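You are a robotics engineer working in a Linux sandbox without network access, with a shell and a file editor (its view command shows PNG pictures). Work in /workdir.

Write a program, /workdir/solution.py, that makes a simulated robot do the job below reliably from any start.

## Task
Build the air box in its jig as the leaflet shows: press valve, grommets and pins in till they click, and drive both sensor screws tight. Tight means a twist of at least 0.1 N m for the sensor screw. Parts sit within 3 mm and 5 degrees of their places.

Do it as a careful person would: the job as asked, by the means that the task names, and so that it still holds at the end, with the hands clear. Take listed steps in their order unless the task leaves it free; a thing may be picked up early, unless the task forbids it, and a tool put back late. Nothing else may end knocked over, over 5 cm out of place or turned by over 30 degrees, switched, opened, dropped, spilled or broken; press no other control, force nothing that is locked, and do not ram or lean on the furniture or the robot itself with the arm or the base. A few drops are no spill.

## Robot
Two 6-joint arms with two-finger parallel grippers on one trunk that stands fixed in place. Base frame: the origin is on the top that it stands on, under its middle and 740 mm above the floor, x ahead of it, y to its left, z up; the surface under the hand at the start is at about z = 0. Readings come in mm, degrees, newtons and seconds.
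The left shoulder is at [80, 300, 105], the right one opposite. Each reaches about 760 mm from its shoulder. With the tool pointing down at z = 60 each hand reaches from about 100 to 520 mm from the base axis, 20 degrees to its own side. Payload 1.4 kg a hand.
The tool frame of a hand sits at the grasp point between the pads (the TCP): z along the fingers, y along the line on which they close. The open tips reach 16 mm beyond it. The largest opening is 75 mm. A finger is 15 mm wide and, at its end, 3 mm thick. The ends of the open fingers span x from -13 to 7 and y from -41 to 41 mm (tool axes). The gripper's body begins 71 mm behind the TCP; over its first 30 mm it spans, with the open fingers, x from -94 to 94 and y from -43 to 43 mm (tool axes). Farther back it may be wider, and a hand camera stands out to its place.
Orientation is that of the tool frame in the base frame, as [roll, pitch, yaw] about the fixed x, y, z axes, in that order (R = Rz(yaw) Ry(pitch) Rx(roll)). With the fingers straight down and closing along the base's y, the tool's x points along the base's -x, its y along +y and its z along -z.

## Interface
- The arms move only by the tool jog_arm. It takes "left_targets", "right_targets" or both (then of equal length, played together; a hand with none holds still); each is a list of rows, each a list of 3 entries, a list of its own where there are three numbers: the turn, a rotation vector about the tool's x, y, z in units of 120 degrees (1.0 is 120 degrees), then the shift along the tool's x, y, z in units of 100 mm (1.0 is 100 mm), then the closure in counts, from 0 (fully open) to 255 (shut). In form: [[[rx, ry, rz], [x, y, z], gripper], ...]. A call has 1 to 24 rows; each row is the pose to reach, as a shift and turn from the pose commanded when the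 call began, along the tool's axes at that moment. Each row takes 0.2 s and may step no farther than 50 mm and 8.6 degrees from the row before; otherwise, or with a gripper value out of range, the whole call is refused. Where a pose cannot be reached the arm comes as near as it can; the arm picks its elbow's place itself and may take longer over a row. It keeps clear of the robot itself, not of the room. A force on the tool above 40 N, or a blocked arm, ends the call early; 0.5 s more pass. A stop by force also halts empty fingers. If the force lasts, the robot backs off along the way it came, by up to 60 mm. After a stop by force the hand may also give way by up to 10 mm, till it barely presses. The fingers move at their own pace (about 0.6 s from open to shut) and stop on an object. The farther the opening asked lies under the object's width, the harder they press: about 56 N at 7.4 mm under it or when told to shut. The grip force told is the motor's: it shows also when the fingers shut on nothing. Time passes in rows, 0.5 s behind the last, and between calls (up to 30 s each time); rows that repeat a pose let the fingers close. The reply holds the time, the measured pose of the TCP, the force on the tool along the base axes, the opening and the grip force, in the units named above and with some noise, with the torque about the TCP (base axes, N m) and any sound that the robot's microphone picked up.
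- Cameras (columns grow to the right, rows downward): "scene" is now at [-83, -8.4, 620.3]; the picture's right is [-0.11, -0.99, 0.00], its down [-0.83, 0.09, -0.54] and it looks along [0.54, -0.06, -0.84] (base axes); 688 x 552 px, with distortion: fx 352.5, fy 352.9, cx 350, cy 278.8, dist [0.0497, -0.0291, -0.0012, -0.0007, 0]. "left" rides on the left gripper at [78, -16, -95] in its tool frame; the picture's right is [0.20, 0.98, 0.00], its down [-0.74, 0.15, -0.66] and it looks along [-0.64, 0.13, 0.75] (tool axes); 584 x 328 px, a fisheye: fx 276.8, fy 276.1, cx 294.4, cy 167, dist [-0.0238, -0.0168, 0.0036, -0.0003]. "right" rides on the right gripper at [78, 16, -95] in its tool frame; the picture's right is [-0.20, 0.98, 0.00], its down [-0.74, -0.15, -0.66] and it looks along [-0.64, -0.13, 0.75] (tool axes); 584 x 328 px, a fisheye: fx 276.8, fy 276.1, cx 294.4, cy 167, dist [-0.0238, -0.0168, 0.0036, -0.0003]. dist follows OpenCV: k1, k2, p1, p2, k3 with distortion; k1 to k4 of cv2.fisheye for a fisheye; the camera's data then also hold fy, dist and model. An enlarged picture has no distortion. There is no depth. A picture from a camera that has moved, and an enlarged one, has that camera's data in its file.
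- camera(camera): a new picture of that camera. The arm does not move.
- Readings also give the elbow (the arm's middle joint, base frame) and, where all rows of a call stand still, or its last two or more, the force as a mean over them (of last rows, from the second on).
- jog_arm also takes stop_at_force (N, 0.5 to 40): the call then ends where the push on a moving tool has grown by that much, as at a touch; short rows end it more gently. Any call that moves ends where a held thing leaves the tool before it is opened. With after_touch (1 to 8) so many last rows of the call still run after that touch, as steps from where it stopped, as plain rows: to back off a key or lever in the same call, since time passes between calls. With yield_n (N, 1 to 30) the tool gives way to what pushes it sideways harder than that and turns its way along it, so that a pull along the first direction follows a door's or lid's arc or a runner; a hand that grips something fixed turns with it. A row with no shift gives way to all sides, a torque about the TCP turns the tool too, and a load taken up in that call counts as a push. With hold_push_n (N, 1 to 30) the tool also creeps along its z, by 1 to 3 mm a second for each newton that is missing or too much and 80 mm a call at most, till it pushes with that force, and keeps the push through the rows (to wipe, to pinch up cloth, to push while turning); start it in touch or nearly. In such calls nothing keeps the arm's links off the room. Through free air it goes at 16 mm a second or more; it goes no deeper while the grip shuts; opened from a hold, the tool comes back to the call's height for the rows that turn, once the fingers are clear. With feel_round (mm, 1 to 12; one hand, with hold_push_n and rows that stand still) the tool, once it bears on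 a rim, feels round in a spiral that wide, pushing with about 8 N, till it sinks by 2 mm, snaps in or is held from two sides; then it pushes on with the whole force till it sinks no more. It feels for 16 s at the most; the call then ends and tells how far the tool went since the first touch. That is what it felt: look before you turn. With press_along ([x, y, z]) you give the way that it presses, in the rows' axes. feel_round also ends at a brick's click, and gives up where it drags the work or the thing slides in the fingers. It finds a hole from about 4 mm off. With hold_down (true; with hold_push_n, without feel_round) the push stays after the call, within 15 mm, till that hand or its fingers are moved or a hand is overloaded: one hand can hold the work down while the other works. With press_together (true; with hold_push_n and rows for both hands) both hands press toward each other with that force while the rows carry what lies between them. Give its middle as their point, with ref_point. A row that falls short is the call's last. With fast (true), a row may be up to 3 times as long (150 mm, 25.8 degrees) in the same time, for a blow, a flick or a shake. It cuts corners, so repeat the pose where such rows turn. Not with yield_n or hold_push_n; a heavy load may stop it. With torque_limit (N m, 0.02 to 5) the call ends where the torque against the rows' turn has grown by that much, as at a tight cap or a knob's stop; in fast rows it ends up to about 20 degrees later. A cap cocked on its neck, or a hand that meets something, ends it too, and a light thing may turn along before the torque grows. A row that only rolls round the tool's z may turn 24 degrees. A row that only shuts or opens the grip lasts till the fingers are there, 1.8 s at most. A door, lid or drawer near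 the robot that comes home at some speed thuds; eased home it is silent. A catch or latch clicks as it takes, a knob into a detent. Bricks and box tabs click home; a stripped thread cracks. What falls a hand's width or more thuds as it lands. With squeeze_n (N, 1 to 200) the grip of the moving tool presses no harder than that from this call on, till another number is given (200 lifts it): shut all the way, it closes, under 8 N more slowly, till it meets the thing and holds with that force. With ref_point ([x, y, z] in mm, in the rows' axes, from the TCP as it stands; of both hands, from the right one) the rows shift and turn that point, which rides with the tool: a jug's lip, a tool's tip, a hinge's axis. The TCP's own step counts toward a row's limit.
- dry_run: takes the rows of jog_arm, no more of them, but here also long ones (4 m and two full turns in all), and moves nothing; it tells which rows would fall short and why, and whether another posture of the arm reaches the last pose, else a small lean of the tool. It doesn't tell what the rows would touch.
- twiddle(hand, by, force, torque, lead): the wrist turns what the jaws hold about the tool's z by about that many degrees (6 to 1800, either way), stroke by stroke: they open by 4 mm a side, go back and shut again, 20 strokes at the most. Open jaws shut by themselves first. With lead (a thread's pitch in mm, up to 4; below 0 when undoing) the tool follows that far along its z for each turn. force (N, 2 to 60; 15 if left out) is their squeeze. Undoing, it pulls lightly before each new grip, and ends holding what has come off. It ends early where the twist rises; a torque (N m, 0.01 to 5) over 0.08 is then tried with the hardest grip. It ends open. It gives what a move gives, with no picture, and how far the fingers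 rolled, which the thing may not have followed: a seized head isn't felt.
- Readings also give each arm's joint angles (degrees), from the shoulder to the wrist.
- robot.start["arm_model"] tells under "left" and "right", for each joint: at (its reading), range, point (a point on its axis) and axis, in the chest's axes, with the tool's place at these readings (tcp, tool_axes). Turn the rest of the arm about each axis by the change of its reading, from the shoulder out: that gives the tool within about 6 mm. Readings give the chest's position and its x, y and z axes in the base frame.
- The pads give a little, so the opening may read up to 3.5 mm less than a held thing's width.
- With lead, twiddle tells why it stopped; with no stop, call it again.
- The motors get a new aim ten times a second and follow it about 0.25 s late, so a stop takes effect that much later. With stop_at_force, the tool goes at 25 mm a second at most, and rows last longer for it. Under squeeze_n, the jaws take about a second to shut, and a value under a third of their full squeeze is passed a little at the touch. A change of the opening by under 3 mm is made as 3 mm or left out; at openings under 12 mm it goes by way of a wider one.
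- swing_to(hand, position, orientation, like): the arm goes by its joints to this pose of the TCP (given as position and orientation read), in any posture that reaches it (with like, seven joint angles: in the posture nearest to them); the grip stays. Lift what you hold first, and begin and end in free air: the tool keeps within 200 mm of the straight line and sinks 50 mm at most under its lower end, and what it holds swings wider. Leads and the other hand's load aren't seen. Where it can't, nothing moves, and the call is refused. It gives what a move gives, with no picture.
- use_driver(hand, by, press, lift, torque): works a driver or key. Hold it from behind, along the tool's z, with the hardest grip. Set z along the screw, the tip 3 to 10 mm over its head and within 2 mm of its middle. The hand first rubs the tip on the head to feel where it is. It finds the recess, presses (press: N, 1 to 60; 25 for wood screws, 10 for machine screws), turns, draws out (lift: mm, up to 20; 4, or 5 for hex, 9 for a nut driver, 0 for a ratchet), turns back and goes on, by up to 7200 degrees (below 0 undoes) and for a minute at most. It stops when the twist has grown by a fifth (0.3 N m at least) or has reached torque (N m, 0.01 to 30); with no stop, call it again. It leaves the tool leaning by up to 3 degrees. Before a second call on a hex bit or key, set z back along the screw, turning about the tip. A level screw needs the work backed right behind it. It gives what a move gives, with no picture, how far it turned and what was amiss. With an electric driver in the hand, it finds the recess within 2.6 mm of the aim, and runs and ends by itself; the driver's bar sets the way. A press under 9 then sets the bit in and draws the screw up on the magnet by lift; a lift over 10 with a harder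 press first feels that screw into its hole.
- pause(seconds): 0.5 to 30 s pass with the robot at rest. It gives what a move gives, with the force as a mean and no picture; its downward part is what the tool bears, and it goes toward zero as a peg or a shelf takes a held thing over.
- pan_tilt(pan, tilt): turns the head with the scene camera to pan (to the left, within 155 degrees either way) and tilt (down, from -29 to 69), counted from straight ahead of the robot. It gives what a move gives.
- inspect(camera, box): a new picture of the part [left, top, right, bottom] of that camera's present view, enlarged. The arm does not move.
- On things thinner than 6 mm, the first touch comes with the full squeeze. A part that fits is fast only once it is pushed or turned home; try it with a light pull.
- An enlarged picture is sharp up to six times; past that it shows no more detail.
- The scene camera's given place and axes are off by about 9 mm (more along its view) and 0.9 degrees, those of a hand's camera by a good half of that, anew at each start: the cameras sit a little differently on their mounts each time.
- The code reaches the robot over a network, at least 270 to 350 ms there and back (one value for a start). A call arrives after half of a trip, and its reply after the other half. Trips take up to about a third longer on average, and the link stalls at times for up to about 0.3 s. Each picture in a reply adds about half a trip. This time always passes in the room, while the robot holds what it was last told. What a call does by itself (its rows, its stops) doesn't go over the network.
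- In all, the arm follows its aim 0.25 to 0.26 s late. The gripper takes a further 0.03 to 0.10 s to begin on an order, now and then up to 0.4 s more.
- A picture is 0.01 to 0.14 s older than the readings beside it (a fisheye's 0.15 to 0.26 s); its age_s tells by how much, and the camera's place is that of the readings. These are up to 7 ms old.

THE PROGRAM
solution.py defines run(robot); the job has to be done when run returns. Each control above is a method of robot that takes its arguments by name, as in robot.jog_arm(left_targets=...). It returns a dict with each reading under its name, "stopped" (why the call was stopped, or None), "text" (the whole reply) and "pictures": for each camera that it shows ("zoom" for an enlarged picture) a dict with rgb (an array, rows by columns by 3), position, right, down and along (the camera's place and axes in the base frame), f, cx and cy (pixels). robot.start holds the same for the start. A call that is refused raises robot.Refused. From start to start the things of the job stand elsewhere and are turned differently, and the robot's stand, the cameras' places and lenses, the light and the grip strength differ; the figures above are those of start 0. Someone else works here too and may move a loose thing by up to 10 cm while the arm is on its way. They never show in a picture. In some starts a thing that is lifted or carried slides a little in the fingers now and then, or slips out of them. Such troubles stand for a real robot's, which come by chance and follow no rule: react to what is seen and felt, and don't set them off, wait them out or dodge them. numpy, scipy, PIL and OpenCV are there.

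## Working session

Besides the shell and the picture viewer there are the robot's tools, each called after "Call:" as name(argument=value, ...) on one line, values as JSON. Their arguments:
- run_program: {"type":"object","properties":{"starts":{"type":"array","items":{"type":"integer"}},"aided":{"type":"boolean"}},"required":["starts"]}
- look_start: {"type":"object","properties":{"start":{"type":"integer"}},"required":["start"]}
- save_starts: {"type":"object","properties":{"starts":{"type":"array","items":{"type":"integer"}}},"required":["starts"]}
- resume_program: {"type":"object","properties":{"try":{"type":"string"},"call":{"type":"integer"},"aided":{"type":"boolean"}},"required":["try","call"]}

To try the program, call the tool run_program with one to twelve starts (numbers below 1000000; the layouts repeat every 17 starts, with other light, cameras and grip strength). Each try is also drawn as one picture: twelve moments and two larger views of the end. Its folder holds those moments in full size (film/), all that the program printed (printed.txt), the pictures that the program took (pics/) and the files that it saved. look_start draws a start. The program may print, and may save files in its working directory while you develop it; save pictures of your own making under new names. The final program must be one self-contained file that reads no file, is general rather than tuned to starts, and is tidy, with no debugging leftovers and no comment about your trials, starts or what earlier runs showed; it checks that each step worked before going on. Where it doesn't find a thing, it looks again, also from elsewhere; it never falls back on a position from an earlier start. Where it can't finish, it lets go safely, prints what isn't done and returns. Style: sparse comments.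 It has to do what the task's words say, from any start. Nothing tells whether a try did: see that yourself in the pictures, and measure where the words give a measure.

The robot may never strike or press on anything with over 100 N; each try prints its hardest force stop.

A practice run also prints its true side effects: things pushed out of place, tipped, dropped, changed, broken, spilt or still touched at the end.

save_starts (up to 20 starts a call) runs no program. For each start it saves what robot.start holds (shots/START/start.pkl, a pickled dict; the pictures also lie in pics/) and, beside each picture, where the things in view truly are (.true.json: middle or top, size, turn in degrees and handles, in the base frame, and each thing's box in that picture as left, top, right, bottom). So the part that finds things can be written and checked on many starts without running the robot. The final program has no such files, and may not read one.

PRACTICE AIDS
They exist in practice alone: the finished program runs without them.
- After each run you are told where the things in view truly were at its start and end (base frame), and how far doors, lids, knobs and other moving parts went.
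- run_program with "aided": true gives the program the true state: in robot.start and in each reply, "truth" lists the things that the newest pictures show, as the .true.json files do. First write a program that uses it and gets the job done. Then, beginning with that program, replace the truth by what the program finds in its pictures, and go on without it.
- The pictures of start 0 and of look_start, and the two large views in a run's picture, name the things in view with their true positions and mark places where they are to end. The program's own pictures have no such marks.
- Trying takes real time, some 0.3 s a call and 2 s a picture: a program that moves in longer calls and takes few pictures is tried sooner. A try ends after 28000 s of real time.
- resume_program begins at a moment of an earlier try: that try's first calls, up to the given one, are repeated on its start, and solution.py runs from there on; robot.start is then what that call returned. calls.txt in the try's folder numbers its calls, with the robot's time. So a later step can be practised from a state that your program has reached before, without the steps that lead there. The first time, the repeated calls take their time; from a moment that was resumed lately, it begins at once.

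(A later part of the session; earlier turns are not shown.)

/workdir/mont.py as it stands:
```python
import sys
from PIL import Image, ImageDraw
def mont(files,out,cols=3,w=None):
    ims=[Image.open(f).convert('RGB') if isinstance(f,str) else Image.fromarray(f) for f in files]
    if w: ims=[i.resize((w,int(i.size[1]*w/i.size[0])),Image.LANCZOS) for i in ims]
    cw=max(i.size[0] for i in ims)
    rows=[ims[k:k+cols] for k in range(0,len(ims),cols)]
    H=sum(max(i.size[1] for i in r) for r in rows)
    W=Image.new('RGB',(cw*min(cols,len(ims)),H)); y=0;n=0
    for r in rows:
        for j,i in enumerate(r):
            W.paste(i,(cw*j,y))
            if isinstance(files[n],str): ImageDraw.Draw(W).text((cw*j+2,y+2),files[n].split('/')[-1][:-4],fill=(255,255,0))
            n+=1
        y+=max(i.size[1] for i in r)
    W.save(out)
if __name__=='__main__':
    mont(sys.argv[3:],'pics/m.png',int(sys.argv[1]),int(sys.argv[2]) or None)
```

```bash
cd /workdir; cat > dev/base.py <<'E'
import math, pickle, time
import numpy as np, cv2
from scipy.spatial.transform import Rotation as Rot
np.set_printoptions(precision=2,suppress=True,linewidth=160)
D=math.pi/180
def rot(v): return cv2.Rodrigues(np.asarray(v,float))[0]
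def rvec(R): return Rot.from_matrix(R).as_rotvec()
def pose(p=(0,0,0),R=None):
    T=np.eye(4); T[:3,3]=p
    if R is not None: T[:3,:3]=R
    return T
def inv(T): return pose(-T[:3,:3].T@T[:3,3],T[:3,:3].T)
def Rx(a): c,s=math.cos(a*D),math.sin(a*D); return np.array([[1,0,0],[0,c,-s],[0,s,c]])
def Ry(a): c,s=math.cos(a*D),math.sin(a*D); return np.array([[c,0,s],[0,1,0],[-s,0,c]])
def Rz(a): c,s=math.cos(a*D),math.sin(a*D); return np.array([[c,-s,0],[s,c,0],[0,0,1]])
def app(T,P): return np.asarray(P,float)@T[:3,:3].T+T[:3,3]
def wrap(a): return (a+180)%360-180
SIDE={'left':1,'right':-1}
LO=np.array([-148,-88,2,-88,-88,-118.]);HI=np.array([148,118,175,88,88,118.])
def frames(h,q):
    a,b,c,d,e,f=q
    R=Rz(a); p=np.array([60,300*SIDE[h],105.1])+R@[20,0,0]; out=[pose(p,R)]
    R=R@Ry(b); p=p+R@[0,0,264.]; out.append(pose(p,R))
    R=R@Ry(c); p=p+R@[-60,0,245.]; out.append(pose(p,R))
    R=R@Ry(d); p=p+R@[0,0,74.]; out.append(pose(p,R))
    R=R@Rx(-e)@Rz(f); p=p+R@[44,0,166.3]; out.append(pose(p,R))
    return out
def fk(h,q): return frames(h,q)[-1]
def ik(h,T):
    R=T[:3,:3]; W=T[:3,3]-R@[44,0,166.3]-[60,300*SIDE[h],105.1]
    a=math.atan2(W[1],W[0])/D; M=Rz(-a)@R
    e=math.asin(max(-1,min(1,M[1,2])))/D; s=math.atan2(M[0,2],M[2,2])/D%360
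    N=Rx(e)@Ry(-s)@M; f=math.atan2(N[1,0],N[0,0])/D
    r=math.hypot(W[0],W[1])-20-74*math.sin(s*D); z=W[2]-74*math.cos(s*D)
    L=math.hypot(60,245); k=(r*r+z*z-264**2-L*L)/(2*264*L)
    if abs(k)>1: return None
    g=math.acos(k); b=(math.atan2(r,z)-math.atan2(L*math.sin(g),264+L*k))/D; c=g/D+math.atan2(60,245)/D
    return np.array([a,b,c,wrap(s-b-c),e,f])
def margin(q): return -99 if q is None else min((q-LO).min(),(HI-q).min())
def qread(h,r):
    j=r[h+'_joint angles']; s=SIDE[h]
    return np.array([-s*j[0],j[1],j[3],j[4],s*(j[5]-90),-s*j[6]])
def tread(h,r): return pose(r[h+'_position'],Rot.from_euler('xyz',r[h+'_orientation'],degrees=True).as_matrix())
def campose(p):
    R=np.column_stack([p['right'],p['down'],p['along']]); u,_,vt=np.linalg.svd(R)
    return pose(p['position'],u@vt)
CAM={h:None for h in SIDE}
for h,s in SIDE.items():
    u,_,vt=np.linalg.svd(np.array([[.2035*s,.979,0],[-.739,.154*s,-.656],[-.6425,.133*s,.7546]]).T)
    CAM[h]=pose([78,-16*s,-95.3],u@vt)
def down(yaw=0): return Rz(yaw)@Ry(180)
def fish(p,P):
    r=np.hypot(P[...,0],P[...,1]); t=np.arctan2(r,P[...,2]); k=p['dist']
    td=t*(1+k[0]*t**2+k[1]*t**4+k[2]*t**6+k[3]*t**8)
    return np.stack([p['f']*td*P[...,0]/r+p['cx'],p['fy']*td*P[...,1]/r+p['cy']],-1)
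class Rig:
    def __init__(s,robot):
        s.robot=robot; s.r=robot.start; s.cmd={h:tread(h,s.r) for h in SIDE}; s.grip={h:0 for h in SIDE}; s.log=[]; s.n=0
    def call(s,name,**k):
        r=getattr(s.robot,name)(**k); s.n+=1
        if 'left_position' in r: s.r=r
        s.log.append(dict(n=s.n,name=name,args=k,cmd={h:s.cmd[h].copy() for h in SIDE},r={a:b for a,b in s.r.items() if a!='pictures'},text=r['text'],pic={c:{a:b for a,b in p.items() if a!='rgb'} for c,p in r.get('pictures',{}).items()}))
        return r
    def save(s): pickle.dump(s.log,open('log.pkl','wb'))
    def q(s,h): return qread(h,s.r)
    def T(s,h): return tread(h,s.r)
    def play(s,h,poses,grips=None,**k):
        for i in range(0,len(poses),24):
            rows=[]; C=inv(s.cmd[h])
            for j,T in enumerate(poses[i:i+24]):
                X=C@T; g=s.grip[h] if grips is None else grips[i+j]
                rows.append([(rvec(X[:3,:3])/D/120).tolist(),(X[:3,3]/100).tolist(),int(g)])
            s.cmd[h]=T; s.grip[h]=g
            r=s.call('jog_arm',**{h+'_targets':rows},**k)
            if r['stopped']: print('STOP',r['stopped']); break
        return r
    def joints(s,h,q,hold=2,**k):
        q0=ik(h,s.cmd[h]); n=1
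        while True:
            Ts=[fk(h,q0+(q-q0)*t) for t in np.linspace(0,1,n+1)]
            if all(np.linalg.norm(a[:3,3]-b[:3,3])<45 and np.linalg.norm(rvec(a[:3,:3].T@b[:3,:3]))<8*D for a,b in zip(Ts,Ts[1:])): break
            n+=1
        return s.play(h,Ts[1:]+[Ts[-1]]*hold,**k)
    def line(s,h,T,step=30,hold=2,**k):
        A=s.cmd[h]; w=rvec(A[:3,:3].T@T[:3,:3]); d=T[:3,3]-A[:3,3]
        n=max(1,math.ceil(max(np.linalg.norm(d)/step,np.linalg.norm(w)/D/8)))
        return s.play(h,[pose(A[:3,3]+d*t,A[:3,:3]@rot(w*t)) for t in np.linspace(0,1,n+1)[1:]]+[T]*hold,**k)
    def swing(s,h,T):
        s.cmd[h]=T
        return s.call('swing_to',hand=h,position=T[:3,3].tolist(),orientation=Rot.from_matrix(T[:3,:3]).as_euler('xyz',degrees=True).tolist())
    def fingers(s,h,g,**k): return s.play(h,[s.cmd[h]],[g],**k)
    def zoom(s,cam,c,half): return s.call('inspect',camera=cam,box=[float(c[0]-half),float(c[1]-half),float(c[0]+half),float(c[1]+half)])['pictures']['zoom']
E
cat > dev/t1.py <<'E'
from base import *
for s in range(17):
    st=pickle.load(open(f'/workdir/shots/{s}/start.pkl','rb'))
    o=[]
    for h in SIDE:
        q=qread(h,st); T=tread(h,st); F=fk(h,q); C=campose(st['pictures'][h])
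        o+=[T[:3,3]-F[:3,3],rvec(F[:3,:3].T@T[:3,:3])/D,(inv(F@CAM[h])@C)[:3,3]]
        assert np.allclose(ik(h,F),q)
    print(s,*o)
print('reach (r of TCP) tool down / tilt outward, roll 0')
for tilt in (0,5,10,20,30,45,60,90):
    o=[]
    for z in (15,50,100,130,160,190,220,260):
        rs=[r for r in range(-20,800,5) if margin(ik('left',pose([60+r,300,z],Ry(180-tilt))))>0]
        o.append(f'{z}:{min(rs)}-{max(rs)}' if rs else f'{z}:-')
    print(tilt,*o)
E
cd dev; python3 t1.py
```

```text
0 [ 0.12 -0.29 -0.07] [ 0.   -0.01  0.  ] [-0.16  0.    0.07] [ 0.19 -0.09 -0.15] [-0.01 -0.01 -0.  ] [-0.02 -0.79 -0.34]
1 [0.46 0.19 0.12] [ 0.   -0.11  0.  ] [0.08 0.48 0.33] [-0.04 -0.18  0.09] [-0.01 -0.11 -0.  ] [-0.15 -0.8  -0.92]
2 [ 0.33  0.49 -0.21] [ 0.   -0.01  0.  ] [0.12 0.01 5.09] [-0.26 -0.3  -0.  ] [-0.01 -0.01 -0.  ] [-1.1   0.02 -0.02]
3 [ 0.12 -0.4   0.16] [ 0.   -0.01  0.1 ] [-0.06  0.23  0.23] [ 0.06 -0.37 -0.29] [-0.01 -0.01 -0.  ] [-0.05 -0.93 -0.63]
4 [-0.11  0.4  -0.37] [ 0.    0.09 -0.1 ] [-0.34  0.07  0.2 ] [-0.26 -0.4  -0.11] [-0.01  0.09  0.1 ] [0.78 0.68 0.74]
5 [ 0.1  -0.21 -0.17] [ 0.    0.09 -0.  ] [-0.02 -0.21 -0.08] [-0.08 -0.08 -0.26] [-0.01  0.09  0.  ] [-0.84  0.73  0.39]
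6 [-0.05  0.2  -0.11] [ 0.   -0.01  0.  ] [-0.2  -0.23 -0.13] [ 0.21 -0.09  0.16] [-0.01 -0.01 -0.  ] [-0.38  0.78  0.83]
7 [-0.24 -0.03 -0.35] [ 0.    0.09 -0.  ] [-0.33 -0.02  0.32] [ 0.06 -0.48  0.3 ] [ 0.09 -0.01 -0.  ] [ 1.3   0.05 -0.51]
8 [ 0.23 -0.2  -0.07] [ 0.   -0.01  0.  ] [-0.29 -0.05  0.85] [ 0.16  0.22 -0.  ] [ 0.09 -0.01 -0.1 ] [-0.5  -0.7  -0.58]
9 [-0.05 -0.08 -0.36] [ 0.    0.09 -0.  ] [-0.49 -0.38  0.3 ] [ 0.17 -0.02 -0.34] [-0.   -0.01 -0.  ] [-1.06  0.37  0.82]
10 [-0.06  0.48  0.21] [ 0.   -0.01 -0.1 ] [-0.12  0.48  0.24] [ 0.19 -0.23 -0.16] [-0.01 -0.01 -0.  ] [ 0.33 -0.82 -0.71]
11 [-0.29 -0.08 -0.08] [ 0.    0.09 -0.  ] [-0.53 -0.13 -0.21] [ 0.07  0.14 -0.37] [ 0.09 -0.01 -0.1 ] [1.31 0.84 0.96]
12 [ 0.12  0.25 -0.34] [ 0.   -0.01  0.  ] [0.23 0.12 0.39] [ 0.41 -0.22 -0.27] [-0.01 -0.01 -0.  ] [-0.61 -0.83 -0.78]
13 [ 0.44 -0.39  0.21] [ 0.   -0.11  0.  ] [-0.4   0.05  0.27] [-0.16 -0.13  0.12] [-0.   -0.01 -0.  ] [-0.87 -0.55 -0.75]
14 [-0.15  0.08  0.37] [ 0.   -0.01  0.  ] [-0.12  0.41 -0.16] [0.07 0.11 0.03] [-0.01 -0.01 -0.1 ] [-0.34 -0.79 -0.75]
15 [ 0.14 -0.   -0.28] [ 0.   -0.01  0.  ] [-0.53 -2.31  0.08] [0.16 0.31 0.21] [-0.01 -0.11 -0.1 ] [1.18 1.09 0.42]
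16 [-0.36 -0.22 -0.29] [ 0.    0.09 -0.  ] [-0.22 -0.1   0.16] [ 0.15  0.15 -0.15] [-0.01 -0.01 -0.1 ] [-0.34 -0.69 -0.85]
reach (r of TCP) tool down / tilt outward, roll 0
0 15:-20-465 50:0-450 100:35-410 130:70-375 160:125-320 190:- 220:- 260:-
5 15:-10-490 50:5-475 100:35-440 130:65-415 160:105-375 190:175-305 220:- 260:-
10 15:0-510 50:10-495 100:35-470 130:60-445 160:90-415 190:135-370 220:- 260:-
20 15:20-550 50:20-540 100:35-520 130:50-500 160:70-480 190:100-455 220:135-415 260:255-295
30 15:55-595 50:50-585 100:50-565 130:50-550 160:55-530 190:75-510 220:95-485 260:140-440
45 15:130-660 50:110-650 100:90-635 130:90-620 160:90-605 190:90-585 220:90-565 260:90-530
60 15:260-715 50:180-710 100:150-695 130:125-685 160:125-675 190:125-660 220:125-640 260:125-615
90 15:505-770 50:460-775 100:340-775 130:310-770 160:235-765 190:220-760 220:200-750 260:170-735
```

```bash
cd /workdir; cat > solution.py <<'E'
import sys; sys.path.insert(0,'/workdir/dev')
from base import *
def run(robot):
    t0=time.time(); print('t0',t0)
    g=Rig(robot)
    for h,s in SIDE.items():
        g.joints(h,np.array([0,5,90,55,0,0.]),hold=0)
        g.joints(h,np.array([100*s,-25,115,70,0,0.]))
    r=g.call('camera',camera='scene'); p=r['pictures']['scene']; truth=r['truth']
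    pickle.dump(truth,open('truth.pkl','wb'))
    C=inv(campose(p))
    def px(P):
        c=app(C,P); return np.array([p['f']*c[0]/c[2]+p['cx'],p['fy']*c[1]/c[2]+p['cy']])
    drv=[t for t in truth if 'driver' in t['name']][0]['centre']; o=np.array([drv[0]-296,drv[1]+455,0])
    pts=[np.array(t['centre']) for t in truth if t['name'].split()[-1] in ('housing','filter','cover','sensor','screwdriver') and t['centre'][0]<650]
    pts+=[o+[330,-100,12],o+[305,210,12],o+[305,-390,12]]
    for P in pts:
        c=px(P); g.call('inspect',camera='scene',box=[max(0,c[0]-80),max(0,c[1]-64),min(688,c[0]+80),min(552,c[1]+64)])
    for x in (470,300,130):
        for y in (300,0,-300):
            c=px(o+[x,y,0]); 
            try: g.call('inspect',camera='scene',box=[max(0,c[0]-100),max(0,c[1]-80),min(688,c[0]+100),min(552,c[1]+80)])
            except robot.Refused as e: print(e)
    g.save(); print('t1',time.time(),time.time()-t0)
E
```

```text
(no output)
```

Call:
run_program(starts=[0,3,4,7], aided=true)

```text
start 0: the program ran to its end; ended at 22 s after 22 calls; force stops 0; side effects: none; picture: runs/004_start0/film.png
truly, at the start (base frame, mm): compact housing middle [482.0, 195.0, 35.0], turned -90.0 degrees; panel filter middle [528.0, -109.0, 29.0], turned -89.0 degrees; compact cover middle [487.0, -422.0, 39.0], turned -98.0 degrees; plug-in sensor middle [190.0, -193.0, 24.0], turned -86.0 degrees; drain valve middle [319.0, -26.0, 21.0], turned -154.0 degrees; mount grommet middle [475.0, -13.0, 11.0], turned 75.0 degrees; mount grommet middle [89.0, 7.0, 11.0], turned -38.0 degrees; mount grommet middle [109.0, 159.0, 11.0], turned 82.0 degrees; locking pin middle [279.0, 29.0, 20.0], turned 41.0 degrees; locking pin middle [230.0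, 165.0, 8.0], turned 93.0 degrees; locking pin middle [329.0, 382.0, 8.0], turned 110.0 degrees; locking pin middle [370.0, 110.0, 8.0], turned 27.0 degrees; sensor screw middle [460.0, -265.0, 4.0], turned 12.0 degrees; stubby screwdriver middle [296.0, -455.0, 66.0], turned -87.0 degrees; notebook middle [700.0, 400.0, 7.0], turned -81.0 degrees; leaflet middle [742.0, -65.0, 133.0], turned -93.0 degrees
truly, at the end (base frame, mm): compact housing middle [482.0, 195.0, 35.0], turned -90.0 degrees; panel filter middle [528.0, -109.0, 29.0], turned -89.0 degrees; compact cover middle [487.0, -422.0, 39.0], turned -98.0 degrees; plug-in sensor middle [190.0, -193.0, 24.0], turned -86.0 degrees; drain valve middle [319.0, -26.0, 21.0], turned -154.0 degrees; mount grommet middle [475.0, -13.0, 11.0], turned 75.0 degrees; mount grommet middle [89.0, 7.0, 11.0], turned -38.0 degrees; mount grommet middle [109.0, 159.0, 11.0], turned 82.0 degrees; locking pin middle [279.0, 29.0, 20.0], turned 41.0 degrees; locking pin middle [230.0, 165.0, 8.0], turned 93.0 degrees; locking pin middle [329.0, 382.0, 8.0], turned 110.0 degrees; locking pin middle [370.0, 110.0, 8.0], turned 27.0 degrees; sensor screw middle [460.0, -265.0, 4.0], turned 12.0 degrees
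t0 1798676833.895831
t1 1798676857.3546424 23.458811283111572

start 3: the program crashed; ended at 12 s after 5 calls; force stops 0; side effects: none; picture: runs/004_start3/film.png
truly, at the start (base frame, mm): compact housing middle [458.0, 609.0, 35.0], turned 89.0 degrees; panel filter middle [517.0, 338.0, 29.0], turned -2.0 degrees; compact cover middle [454.0, -1.0, 39.0], turned -94.0 degrees; plug-in sensor middle [179.0, 213.0, 24.0], turned 157.0 degrees; drain valve middle [381.0, 277.0, 21.0], turned -65.0 degrees; mount grommet middle [252.0, 752.0, 11.0], turned 124.0 degrees; mount grommet middle [189.0, 635.0, 11.0], turned 139.0 degrees; mount grommet middle [120.0, 442.0, 11.0], turned 22.0 degrees; locking pin middle [183.0, 724.0, 8.0], turned -14.0 degrees; locking pin middle [193.0, 687.0, 8.0], turned 35.0 degrees; locking pin middle [213.0, 334.0, 8.0], turned -169.0 degrees; locking pin middle [295.0, 321.0, 20.0], turned -145.0 degrees; sensor screw middle [168.0, 50.0, 4.0], turned -116.0 degrees; sensor screw middle [204.0, 162.0, 4.0], turned 132.0 degrees; stubby screwdriver middle [296.0, -55.0, 66.0], turned -87.0 degrees; leaflet middle [737.0, 324.0, 133.0], turned -93.0 degrees
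truly, at the end (base frame, mm): compact housing middle [458.0, 609.0, 35.0], turned 89.0 degrees; panel filter middle [517.0, 338.0, 29.0], turned -2.0 degrees; compact cover middle [454.0, -1.0, 39.0], turned -94.0 degrees; plug-in sensor middle [179.0, 213.0, 24.0], turned 157.0 degrees; drain valve middle [381.0, 277.0, 21.0], turned -65.0 degrees; mount grommet middle [189.0, 635.0, 11.0], turned 139.0 degrees; mount grommet middle [120.0, 442.0, 11.0], turned 22.0 degrees; locking pin middle [183.0, 724.0, 8.0], turned -14.0 degrees; locking pin middle [193.0, 687.0, 8.0], turned 35.0 degrees; locking pin middle [213.0, 334.0, 8.0], turned -169.0 degrees; locking pin middle [295.0, 321.0, 20.0], turned -145.0 degrees; sensor screw middle [168.0, 50.0, 4.0], turned -116.0 degrees; sensor screw middle [204.0, 162.0, 4.0], turned 132.0 degrees
t0 1798676835.7954516
Traceback (most recent call last):
  File "solution.py", line 14, in run
    drv=[t for t in truth if 'driver' in t['name']][0]['centre']; o=np.array([drv[0]-296,drv[1]+455,0])
        ~~~~~~~~~~~~~~~~~~~~~~~~~~~~~~~~~~~~~~~~~~~^^^
IndexError: list index out of range

start 4: the program crashed; ended at 12 s after 5 calls; force stops 0; side effects: none; picture: runs/004_start4/film.png
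truly, at the start (base frame, mm): compact housing middle [482.0, -5.0, 35.0], turned -90.0 degrees; panel filter middle [521.0, -332.0, 29.0], turned 114.0 degrees; compact cover middle [526.0, -672.0, 39.0], turned 87.0 degrees; plug-in sensor middle [189.0, -457.0, 24.0], turned 150.0 degrees; drain valve middle [361.0, -138.0, 9.0], turned 144.0 degrees; mount grommet middle [323.0, -297.0, 23.0], turned 156.0 degrees; mount grommet middle [374.0, -37.0, 13.0], turned -148.0 degrees; mount grommet middle [105.0, -1.0, 11.0], turned 124.0 degrees; locking pin middle [369.0, -89.0, 8.0], turned -47.0 degrees; locking pin middle [224.0, -86.0, 8.0], turned 56.0 degrees; locking pin middle [212.0, -145.0, 8.0], turned -23.0 degrees; locking pin middle [268.0, 132.0, 8.0], turned -146.0 degrees; sensor screw middle [323.0, -415.0, 16.0], turned -72.0 degrees; sensor screw middle [200.0, -395.0, 4.0], turned 164.0 degrees; notebook middle [700.0, 200.0, 7.0], turned -81.0 degrees; leaflet middle [739.0, -237.0, 133.0], turned -92.0 degrees
truly, at the end (base frame, mm): compact housing middle [482.0, -5.0, 35.0], turned -90.0 degrees; panel filter middle [521.0, -332.0, 29.0], turned 114.0 degrees; compact cover middle [526.0, -672.0, 39.0], turned 87.0 degrees; plug-in sensor middle [189.0, -457.0, 24.0], turned 150.0 degrees; drain valve middle [361.0, -138.0, 9.0], turned 144.0 degrees; mount grommet middle [323.0, -297.0, 23.0], turned 156.0 degrees; mount grommet middle [374.0, -37.0, 13.0], turned -148.0 degrees; mount grommet middle [105.0, -1.0, 11.0], turned 124.0 degrees; locking pin middle [369.0, -89.0, 8.0], turned -47.0 degrees; locking pin middle [224.0, -86.0, 8.0], turned 56.0 degrees; locking pin middle [212.0, -145.0, 8.0], turned -23.0 degrees;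 locking pin middle [268.0, 132.0, 8.0], turned -146.0 degrees; sensor screw middle [200.0, -395.0, 4.0], turned 164.0 degrees; stubby screwdriver middle [296.0, -655.0, 66.0], turned -87.0 degrees
t0 1798676835.7422023
Traceback (most recent call last):
  File "solution.py", line 14, in run
    drv=[t for t in truth if 'driver' in t['name']][0]['centre']; o=np.array([drv[0]-296,drv[1]+455,0])
        ~~~~~~~~~~~~~~~~~~~~~~~~~~~~~~~~~~~~~~~~~~~^^^
IndexError: list index out of range

start 7: the program ran to its end; ended at 20 s after 22 calls; force stops 0; side effects: none; picture: runs/004_start7/film.png
truly, at the start (base frame, mm): compact housing middle [452.0, 248.0, 35.0], turned 94.0 degrees; panel filter middle [518.0, -160.0, 29.0], turned -89.0 degrees; compact cover middle [505.0, -455.0, 39.0], turned -91.0 degrees; plug-in sensor middle [133.0, -25.0, 11.0], turned 81.0 degrees; drain valve middle [577.0, 119.0, 9.0], turned -88.0 degrees; mount grommet middle [150.0, 75.0, 11.0], turned 132.0 degrees; mount grommet middle [156.0, 219.0, 11.0], turned 159.0 degrees; mount grommet middle [185.0, -10.0, 11.0], turned -174.0 degrees; locking pin middle [298.0, -42.0, 20.0], turned -52.0 degrees; locking pin middle [225.0, 132.0, 8.0], turned -90.0 degrees; locking pin middle [319.0, -114.0, 20.0], turned 167.0 degrees; locking pin middle [517.0, 19.0, 8.0], turned 87.0 degrees; sensor screw middle [304.0, -151.0, 16.0], turned -30.0 degrees; sensor screw middle [174.0, -195.0, 4.0], turned -154.0 degrees; stubby screwdriver middle [296.0, -455.0, 66.0], turned -87.0 degrees; notebook middle [700.0, 400.0, 7.0], turned -81.0 degrees
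truly, at the end (base frame, mm): compact housing middle [452.0, 248.0, 35.0], turned 94.0 degrees; panel filter middle [518.0, -160.0, 29.0], turned -89.0 degrees; compact cover middle [505.0, -455.0, 39.0], turned -91.0 degrees; plug-in sensor middle [133.0, -25.0, 11.0], turned 81.0 degrees; drain valve middle [577.0, 119.0, 9.0], turned -88.0 degrees; mount grommet middle [150.0, 75.0, 11.0], turned 132.0 degrees; mount grommet middle [156.0, 219.0, 11.0], turned 159.0 degrees; mount grommet middle [185.0, -10.0, 11.0], turned -174.0 degrees; locking pin middle [298.0, -42.0, 20.0], turned -52.0 degrees; locking pin middle [225.0, 132.0, 8.0], turned -90.0 degrees; locking pin middle [319.0, -114.0, 20.0], turned 167.0 degrees; locking pin middle [517.0, 19.0, 8.0], turned 87.0 degrees; sensor screw middle [304.0, -151.0, 16.0], turned -30.0 degrees; sensor screw middle [174.0, -195.0, 4.0], turned -154.0 degrees
t0 1798676835.4796178
t1 1798676858.069269 22.589651346206665
```

```bash
cd /workdir; cat runs/00[4-7]*/printed.txt; ls runs
```

```text
t0 1798676833.895831
t1 1798676857.3546424 23.458811283111572
t0 1798676835.7954516
Traceback (most recent call last):
  File "solution.py", line 14, in run
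    drv=[t for t in truth if 'driver' in t['name']][0]['centre']; o=np.array([drv[0]-296,drv[1]+455,0])
        ~~~~~~~~~~~~~~~~~~~~~~~~~~~~~~~~~~~~~~~~~~~^^^
IndexError: list index out of range
t0 1798676835.7422023
Traceback (most recent call last):
  File "solution.py", line 14, in run
    drv=[t for t in truth if 'driver' in t['name']][0]['centre']; o=np.array([drv[0]-296,drv[1]+455,0])
        ~~~~~~~~~~~~~~~~~~~~~~~~~~~~~~~~~~~~~~~~~~~^^^
IndexError: list index out of range
t0 1798676835.4796178
t1 1798676858.069269 22.589651346206665
002_start0
003_start0
004_start0
004_start3
004_start4
004_start7
```

```bash
cd /workdir; P=runs/004_start0/pics; Q=runs/004_start7/pics; ls $P | grep png | tr '\n' ' '; python3 mont.py 3 0 $P/006_zoom.png $P/008_zoom.png $P/010_zoom.png $Q/006_zoom.png $Q/009_zoom.png $Q/013_zoom.png
```

```text
000_left.png 000_right.png 000_scene.png 007_scene.png 008_zoom.png 009_zoom.png 010_zoom.png 011_zoom.png 012_zoom.png 013_zoom.png 014_zoom.png 015_zoom.png 016_zoom.png 018_zoom.png 019_zoom.png 020_zoom.png 021_zoom.png 022_zoom.png 023_zoom.png 024_zoom.png 025_zoom.png Traceback (most recent call last):
  File "/workdir/mont.py", line 18, in <module>
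    mont(sys.argv[3:],'pics/m.png',int(sys.argv[1]),int(sys.argv[2]) or None)
    ~~~~^^^^^^^^^^^^^^^^^^^^^^^^^^^^^^^^^^^^^^^^^^^^^^^^^^^^^^^^^^^^^^^^^^^^^
  File "/workdir/mont.py", line 4, in mont
    ims=[Image.open(f).convert('RGB') if isinstance(f,str) else Image.fromarray(f) for f in files]
         ~~~~~~~~~~^^^
    fp = builtins.open(filename, "rb")
FileNotFoundError: [Errno 2] No such file or directory: 'runs/004_start0/pics/006_zoom.png'
```

View /workdir/pics/m.png

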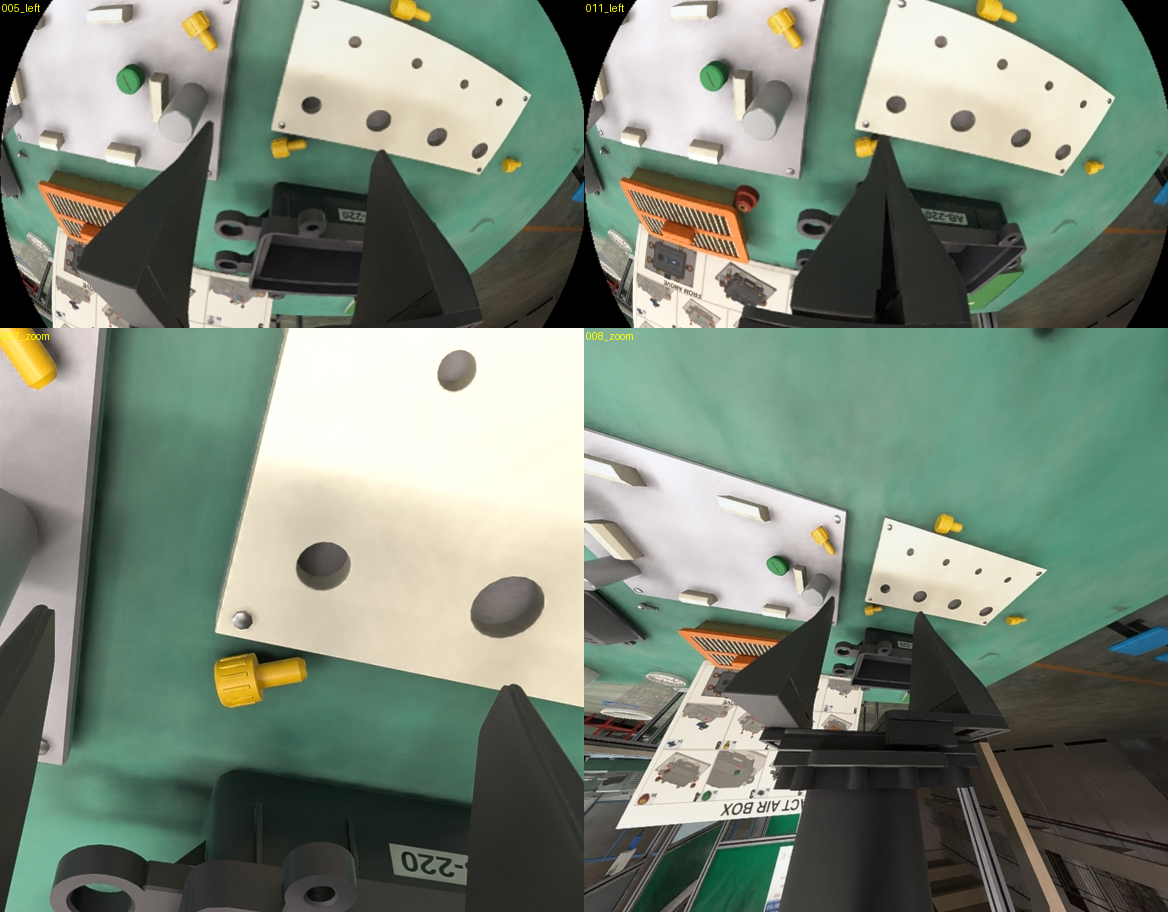

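```bash
cd /workdir; P=runs/004_start0/pics; Q=runs/004_start7/pics; ls $Q | grep png | tr '\n' ' '; python3 mont.py 3 0 $P/008_zoom.png $P/010_zoom.png $P/012_zoom.png $P/007_scene.png $P/015_zoom.png $(ls $Q/*zoom.png | head -1)
```

```text
000_left.png 000_right.png 000_scene.png 007_scene.png 008_zoom.png 009_zoom.png 010_zoom.png 011_zoom.png 012_zoom.png 013_zoom.png 014_zoom.png 015_zoom.png 016_zoom.png 017_zoom.png 018_zoom.png 020_zoom.png 021_zoom.png 022_zoom.png 023_zoom.png 024_zoom.png 025_zoom.png 
```

View /workdir/pics/m.png

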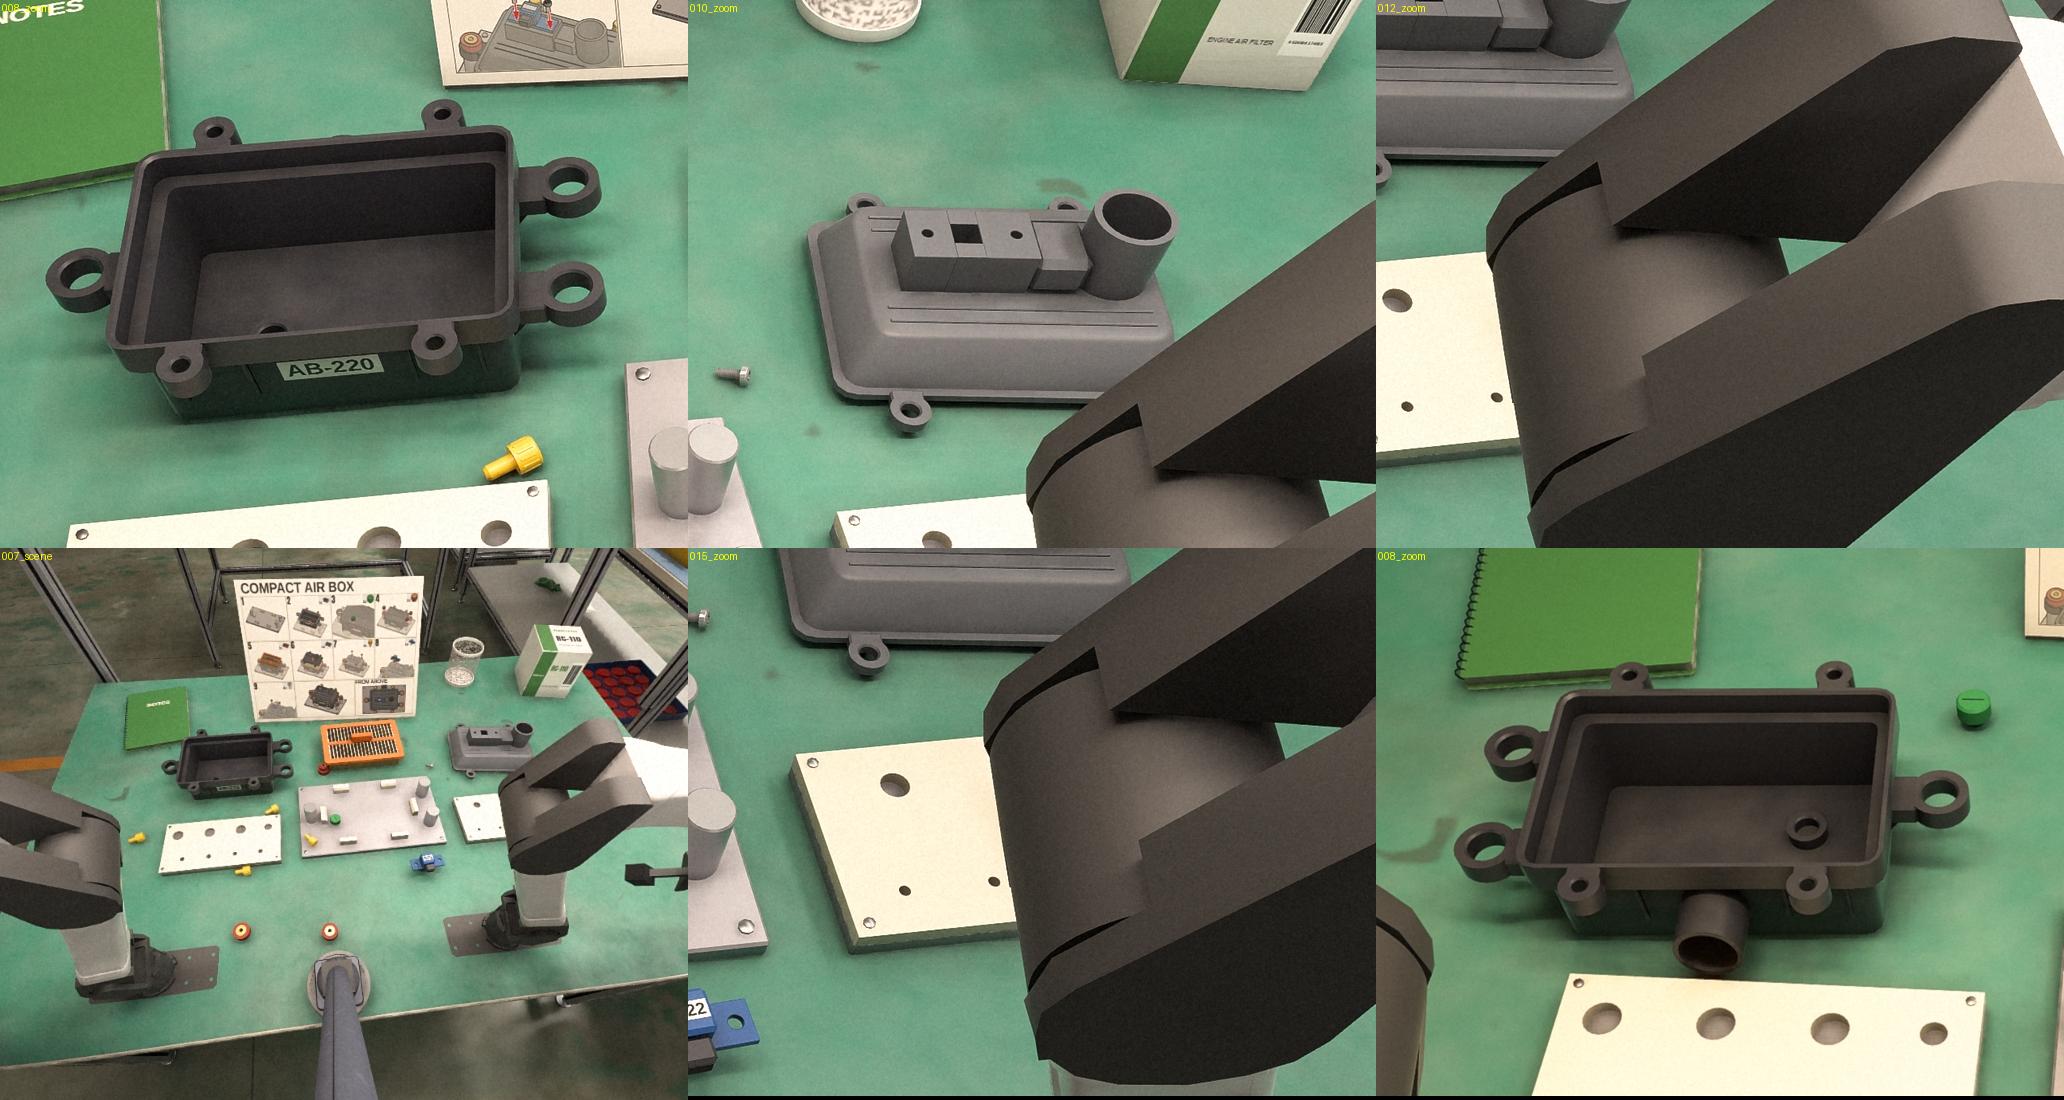

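```bash
cd /workdir
cat > solution.py <<'E'
import sys; sys.path.insert(0,'/workdir/dev')
from base import *
PTS=np.array([[0,40,16],[0,-40,16],[-60,45,-75],[-60,-45,-75],[20,45,-75],[20,-45,-75],[95,0,-90],[-94,0,-100],[-44,0,-166],[-80,0,-240]])
def safe(h,q,zmin=125):
    if margin(q)<3: return False
    P=app(fk(h,q),PTS)
    return P[:,2].min()>zmin and P[:,0].max()<590 and np.hypot(P[:,0],P[:,1]).min()>130 and np.hypot(P[:,0]-60,P[:,1]-300*SIDE[h]).min()>130 and np.hypot(P[:,0]-60,P[:,1]+300*SIDE[h]).min()>170
def run(robot):
    g=Rig(robot); rng=np.random.default_rng(1)
    truth=list(robot.start['truth']); pf={h:robot.start['pictures'][h] for h in SIDE}
    park={h:np.array([120*s,25,110,30,0,0.]) for h,s in SIDE.items()}
    park={h:np.array([125*s,20,85,70,0,0.]) for h,s in SIDE.items()}
    for h,s in SIDE.items():
        g.joints(h,np.array([0,5,90,55,0,0.]),hold=0)
        g.joints(h,park[h])
    r=g.call('camera',camera='scene'); p=r['pictures']['scene']
    truth+=[t for t in r['truth'] if not any(t['centre']==u['centre'] for u in truth)]
    pickle.dump(truth,open('truth.pkl','wb'))
    C=inv(campose(p))
    def px(P):
        c=app(C,P); return np.array([p['f']*c[0]/c[2]+p['cx'],p['fy']*c[1]/c[2]+p['cy']])
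    drv=[t for t in truth if 'driver' in t['name']][0]['centre']; o=np.array([drv[0]-296,drv[1]+455,0])
    big={'housing':170,'filter':125,'cover':140,'sensor':50,'screwdriver':75,'valve':25,'grommet':25,'pin':25,'screw':20}
    T=[(t['name'].split()[-1],np.array(t['centre'])) for t in truth if t['name'].split()[-1] in big and t['centre'][0]<650]
    big.update(jig=190,rack=150,stand=140)
    T+=[('jig',o+[330,-100,12]),('rack',o+[305,210,12]),('stand',o+[305,-390,12])]
    for n,P in T:
        c=px(P); w=max(57,big[n]*.55)
        try: g.call('inspect',camera='scene',box=[max(0,c[0]-w),max(0,c[1]-w*.8),min(688,c[0]+w),min(552,c[1]+w*.8)]); g.log[-1]['what']=(n,P)
        except robot.Refused as e: print(e)
    for h,s in SIDE.items():
        g.joints(h,np.array([0,5,90,55,0,0.]))
        seen=set()
        for n,P in T:
            if n in seen or np.hypot(P[0]-60,P[1]-300*s)>560: continue
            seen.add(n); dirs=[]; cand=[]
            for _ in range(6000):
                q=rng.uniform([-100,-30,30,-88,-70,-118],[100,80,175,88,70,118]); 
                el=rng.uniform(15,90)*D; az=rng.uniform(0,2*np.pi); u=np.array([np.cos(el)*np.cos(az),np.cos(el)*np.sin(az),np.sin(el)])
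                c=P+u*rng.uniform(190,330); z=-u; x=np.cross(z,rng.normal(size=3)); x/=np.linalg.norm(x)
                Rc=np.column_stack([x,np.cross(z,x),z])@Rx(-21 if big[n]>60 else -15)
                q=ik(h,pose(c,Rc)@inv(CAM[h]))
                if safe(h,q): cand.append((u,q))
            if not cand: continue
            for k in range(5 if big[n]>45 else 2):
                cand.sort(key=lambda c:-min([np.linalg.norm(c[0]-d) for d in dirs]+[9])-.001*c[0][2])
                for u,q in cand:
                    q0=ik(h,g.cmd[h]); mid=np.array([(q0[0]+q[0])/2,5,90,55,0,(q0[5]+q[5])/2])
                    ok=lambda a,b:all(safe(h,a+(b-a)*t,120) for t in np.linspace(0,1,15))
                    if ok(q0,q): break
                    if ok(q0,mid) and ok(mid,q): g.joints(h,mid,hold=0); break
                else: continue
                dirs.append(u); g.joints(h,q,hold=6)
                c=app(inv(g.T(h)@CAM[h]),P); uv=fish(pf[h],c); w=max(49,277*big[n]/np.linalg.norm(c)*.95+14)
                try:
                    g.call('inspect',camera=h,box=[max(0,uv[0]-w),max(0,uv[1]-w),min(584,uv[0]+w),min(328,uv[1]+w)]); g.log[-1]['what']=(n,P)
                except robot.Refused as e: print(e)
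        q0=ik(h,g.cmd[h]); g.joints(h,np.array([q0[0],5,90,55,0,0.]),hold=0); g.joints(h,park[h])
    g.save()
E
```

```text
(no output)
```

Call:
run_program(starts=[8,7], aided=true)

```text
start 8: the program ran to its end; ended at 479 s after 198 calls; force stops 0; side effects: none; picture: runs/005_start8/film.png
truly, at the start (base frame, mm): compact housing middle [482.0, 345.0, 35.0], turned -90.0 degrees; panel filter middle [521.0, -4.0, 29.0], turned -89.0 degrees; compact cover middle [567.0, -276.0, 39.0], turned -88.0 degrees; plug-in sensor middle [404.0, 136.0, 36.0], turned 158.0 degrees; mount grommet middle [270.0, 155.0, 23.0], turned 27.0 degrees; mount grommet middle [303.0, 90.0, 23.0], turned -115.0 degrees; mount grommet middle [338.0, 224.0, 14.0], turned -78.0 degrees; locking pin middle [230.0, 379.0, 8.0], turned 71.0 degrees; locking pin middle [366.0, 348.0, 8.0], turned -51.0 degrees; locking pin middle [270.0, 492.0, 8.0], turned -105.0 degrees; locking pin middle [366.0, 495.0, 8.0], turned 95.0 degrees; sensor screw middle [305.0, -13.0, 16.0], turned 178.0 degrees; sensor screw middle [314.0, -130.0, 4.0], turned -79.0 degrees; stubby screwdriver middle [296.0, -304.0, 66.0], turned -92.0 degrees; leaflet middle [733.0, 118.0, 133.0], turned -96.0 degrees; pen pot middle [780.0, -280.0, 49.0], turned -90.0 degrees
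truly, at the end (base frame, mm): compact housing middle [540.0, 314.0, 35.0], turned -90.0 degrees; panel filter middle [521.0, -4.0, 29.0], turned -89.0 degrees; compact cover middle [567.0, -276.0, 39.0], turned -88.0 degrees; plug-in sensor middle [404.0, 136.0, 36.0], turned 158.0 degrees; drain valve middle [171.0, 403.0, 9.0], turned 166.0 degrees; mount grommet middle [270.0, 155.0, 23.0], turned 27.0 degrees; mount grommet middle [303.0, 90.0, 23.0], turned -115.0 degrees; mount grommet middle [338.0, 224.0, 14.0], turned -78.0 degrees; locking pin middle [230.0, 379.0, 8.0], turned 71.0 degrees; locking pin middle [366.0, 348.0, 8.0], turned -51.0 degrees; locking pin middle [270.0, 492.0, 8.0], turned -105.0 degrees; locking pin middle [366.0, 495.0, 8.0], turned 95.0 degrees; sensor screw middle [305.0, -13.0, 16.0], turned 178.0 degrees; sensor screw middle [314.0, -130.0, 4.0], turned -79.0 degrees

start 7: the program ran to its end; ended at 435 s after 189 calls; force stops 0; side effects: none; picture: runs/005_start7/film.png
truly, at the start (base frame, mm): compact housing middle [452.0, 248.0, 35.0], turned 94.0 degrees; panel filter middle [518.0, -160.0, 29.0], turned -89.0 degrees; compact cover middle [505.0, -455.0, 39.0], turned -91.0 degrees; plug-in sensor middle [133.0, -25.0, 11.0], turned 81.0 degrees; drain valve middle [577.0, 119.0, 9.0], turned -88.0 degrees; mount grommet middle [150.0, 75.0, 11.0], turned 132.0 degrees; mount grommet middle [156.0, 219.0, 11.0], turned 159.0 degrees; mount grommet middle [185.0, -10.0, 11.0], turned -174.0 degrees; locking pin middle [298.0, -42.0, 20.0], turned -52.0 degrees; locking pin middle [225.0, 132.0, 8.0], turned -90.0 degrees; locking pin middle [319.0, -114.0, 20.0], turned 167.0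 degrees; locking pin middle [517.0, 19.0, 8.0], turned 87.0 degrees; sensor screw middle [304.0, -151.0, 16.0], turned -30.0 degrees; sensor screw middle [174.0, -195.0, 4.0], turned -154.0 degrees; stubby screwdriver middle [296.0, -455.0, 66.0], turned -87.0 degrees; notebook middle [700.0, 400.0, 7.0], turned -81.0 degrees
truly, at the end (base frame, mm): compact housing middle [452.0, 248.0, 35.0], turned 94.0 degrees; panel filter middle [518.0, -160.0, 29.0], turned -89.0 degrees; compact cover middle [505.0, -455.0, 39.0], turned -91.0 degrees; plug-in sensor middle [133.0, -25.0, 11.0], turned 81.0 degrees; drain valve middle [577.0, 119.0, 9.0], turned -88.0 degrees; mount grommet middle [150.0, 75.0, 11.0], turned 132.0 degrees; mount grommet middle [156.0, 219.0, 11.0], turned 159.0 degrees; mount grommet middle [185.0, -10.0, 11.0], turned -174.0 degrees; locking pin middle [298.0, -42.0, 20.0], turned -52.0 degrees; locking pin middle [225.0, 132.0, 8.0], turned -90.0 degrees; locking pin middle [319.0, -114.0, 20.0], turned 167.0 degrees; locking pin middle [517.0, 19.0, 8.0], turned 87.0 degrees; sensor screw middle [304.0, -151.0, 16.0], turned -30.0 degrees; sensor screw middle [174.0, -195.0, 4.0], turned -154.0 degrees
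```

```bash
cd /workdir; cat > dev/data.py <<'E'
from base import *
import glob, json, os
from PIL import Image
def load(run):
    L=pickle.load(open(f'/workdir/runs/{run}/log.pkl','rb'))
    files=sorted(glob.glob(f'/workdir/runs/{run}/pics/*.png'),key=lambda f:int(os.path.basename(f).split('_')[0]))[3:]
    E=[e for e in L if e['pic']]; assert len(E)==len(files),(len(E),len(files))
    for e,f in zip(E,files): e['file']=f; e['p']=list(e['pic'].values())[0]; e['cam']=e['args']['camera']
    return E
def img(e): return np.array(Image.open(e['file']).convert('RGB'))
E
cd dev; python3 -c "
from data import *
import sys; sys.path.insert(0,'..')
from mont import mont
E=load('005_start8')+load('005_start7')
for n in ('sensor','screwdriver','screw','valve','grommet','pin','cover','housing','filter','jig','rack','stand'):
    print(n,[e['file'].split('/')[3][-1]+':'+e['file'].split('/')[-1][:3]+e['cam'][0] for e in E if e.get('what',[''])[0]==n])
F=[e['file'] for e in E if e.get('what',[''])[0]=='sensor' and e['cam']!='scene']
mont(F[:10:1]+F[10:20:2],'../pics/m.png',5,400)
"
```

```text
sensor ['8:011s', '8:064l', '8:068l', '8:072l', '8:074l', '8:078l', '8:170r', '8:174r', '8:176r', '8:178r', '8:180r', '7:011s', '7:046l', '7:051l', '7:055l', '7:057l', '7:061l', '7:153r', '7:156r', '7:160r', '7:162r', '7:164r']
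screwdriver ['8:022s', '8:194r', '8:197r', '8:201r', '8:204r', '8:206r', '7:023s', '7:186r', '7:190r', '7:193r', '7:195r', '7:199r']
screw ['8:020s', '8:021s', '8:094l', '8:096l', '8:188r', '8:191r', '7:021s', '7:022s', '7:084l', '7:087l', '7:179r', '7:183r']
valve ['8:024s', '7:012s', '7:064l', '7:066l']
grommet ['8:012s', '8:013s', '8:014s', '8:081l', '8:085l', '8:183r', '8:185r', '7:013s', '7:014s', '7:015s', '7:071l', '7:073l', '7:167r', '7:170r']
pin ['8:015s', '8:016s', '8:017s', '8:019s', '8:089l', '8:091l', '7:016s', '7:017s', '7:018s', '7:020s', '7:076l', '7:080l', '7:172r', '7:176r']
cover ['8:010s', '8:153r', '8:156r', '8:160r', '8:163r', '8:167r', '7:010s', '7:138r', '7:141r', '7:145r', '7:147r', '7:150r']
housing ['8:008s', '8:023s', '8:032l', '8:035l', '8:038l', '8:042l', '8:045l', '7:008s', '7:032l', '7:035l', '7:037l', '7:041l', '7:044l']
filter ['8:009s', '8:048l', '8:051l', '8:053l', '8:057l', '8:061l', '8:136r', '8:139r', '8:142r', '8:146r', '8:149r', '7:009s', '7:122r', '7:126r', '7:130r', '7:132r', '7:134r']
jig ['8:025s', '8:100l', '8:103l', '8:106l', '8:109l', '8:111l', '8:209r', '8:212r', '8:214r', '8:217r', '8:221r', '7:024s', '7:089l', '7:092l', '7:094l', '7:097l', '7:100l', '7:201r', '7:204r', '7:207r', '7:210r', '7:212r']
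rack ['8:026s', '8:115l', '8:118l', '8:122l', '8:126l', '8:129l', '7:025s', '7:103l', '7:106l', '7:110l', '7:112l', '7:114l']
stand ['8:027s', '8:224r', '8:227r', '8:230r', '8:233r', '8:236r', '7:026s', '7:215r', '7:217r', '7:221r', '7:224r', '7:226r']
```

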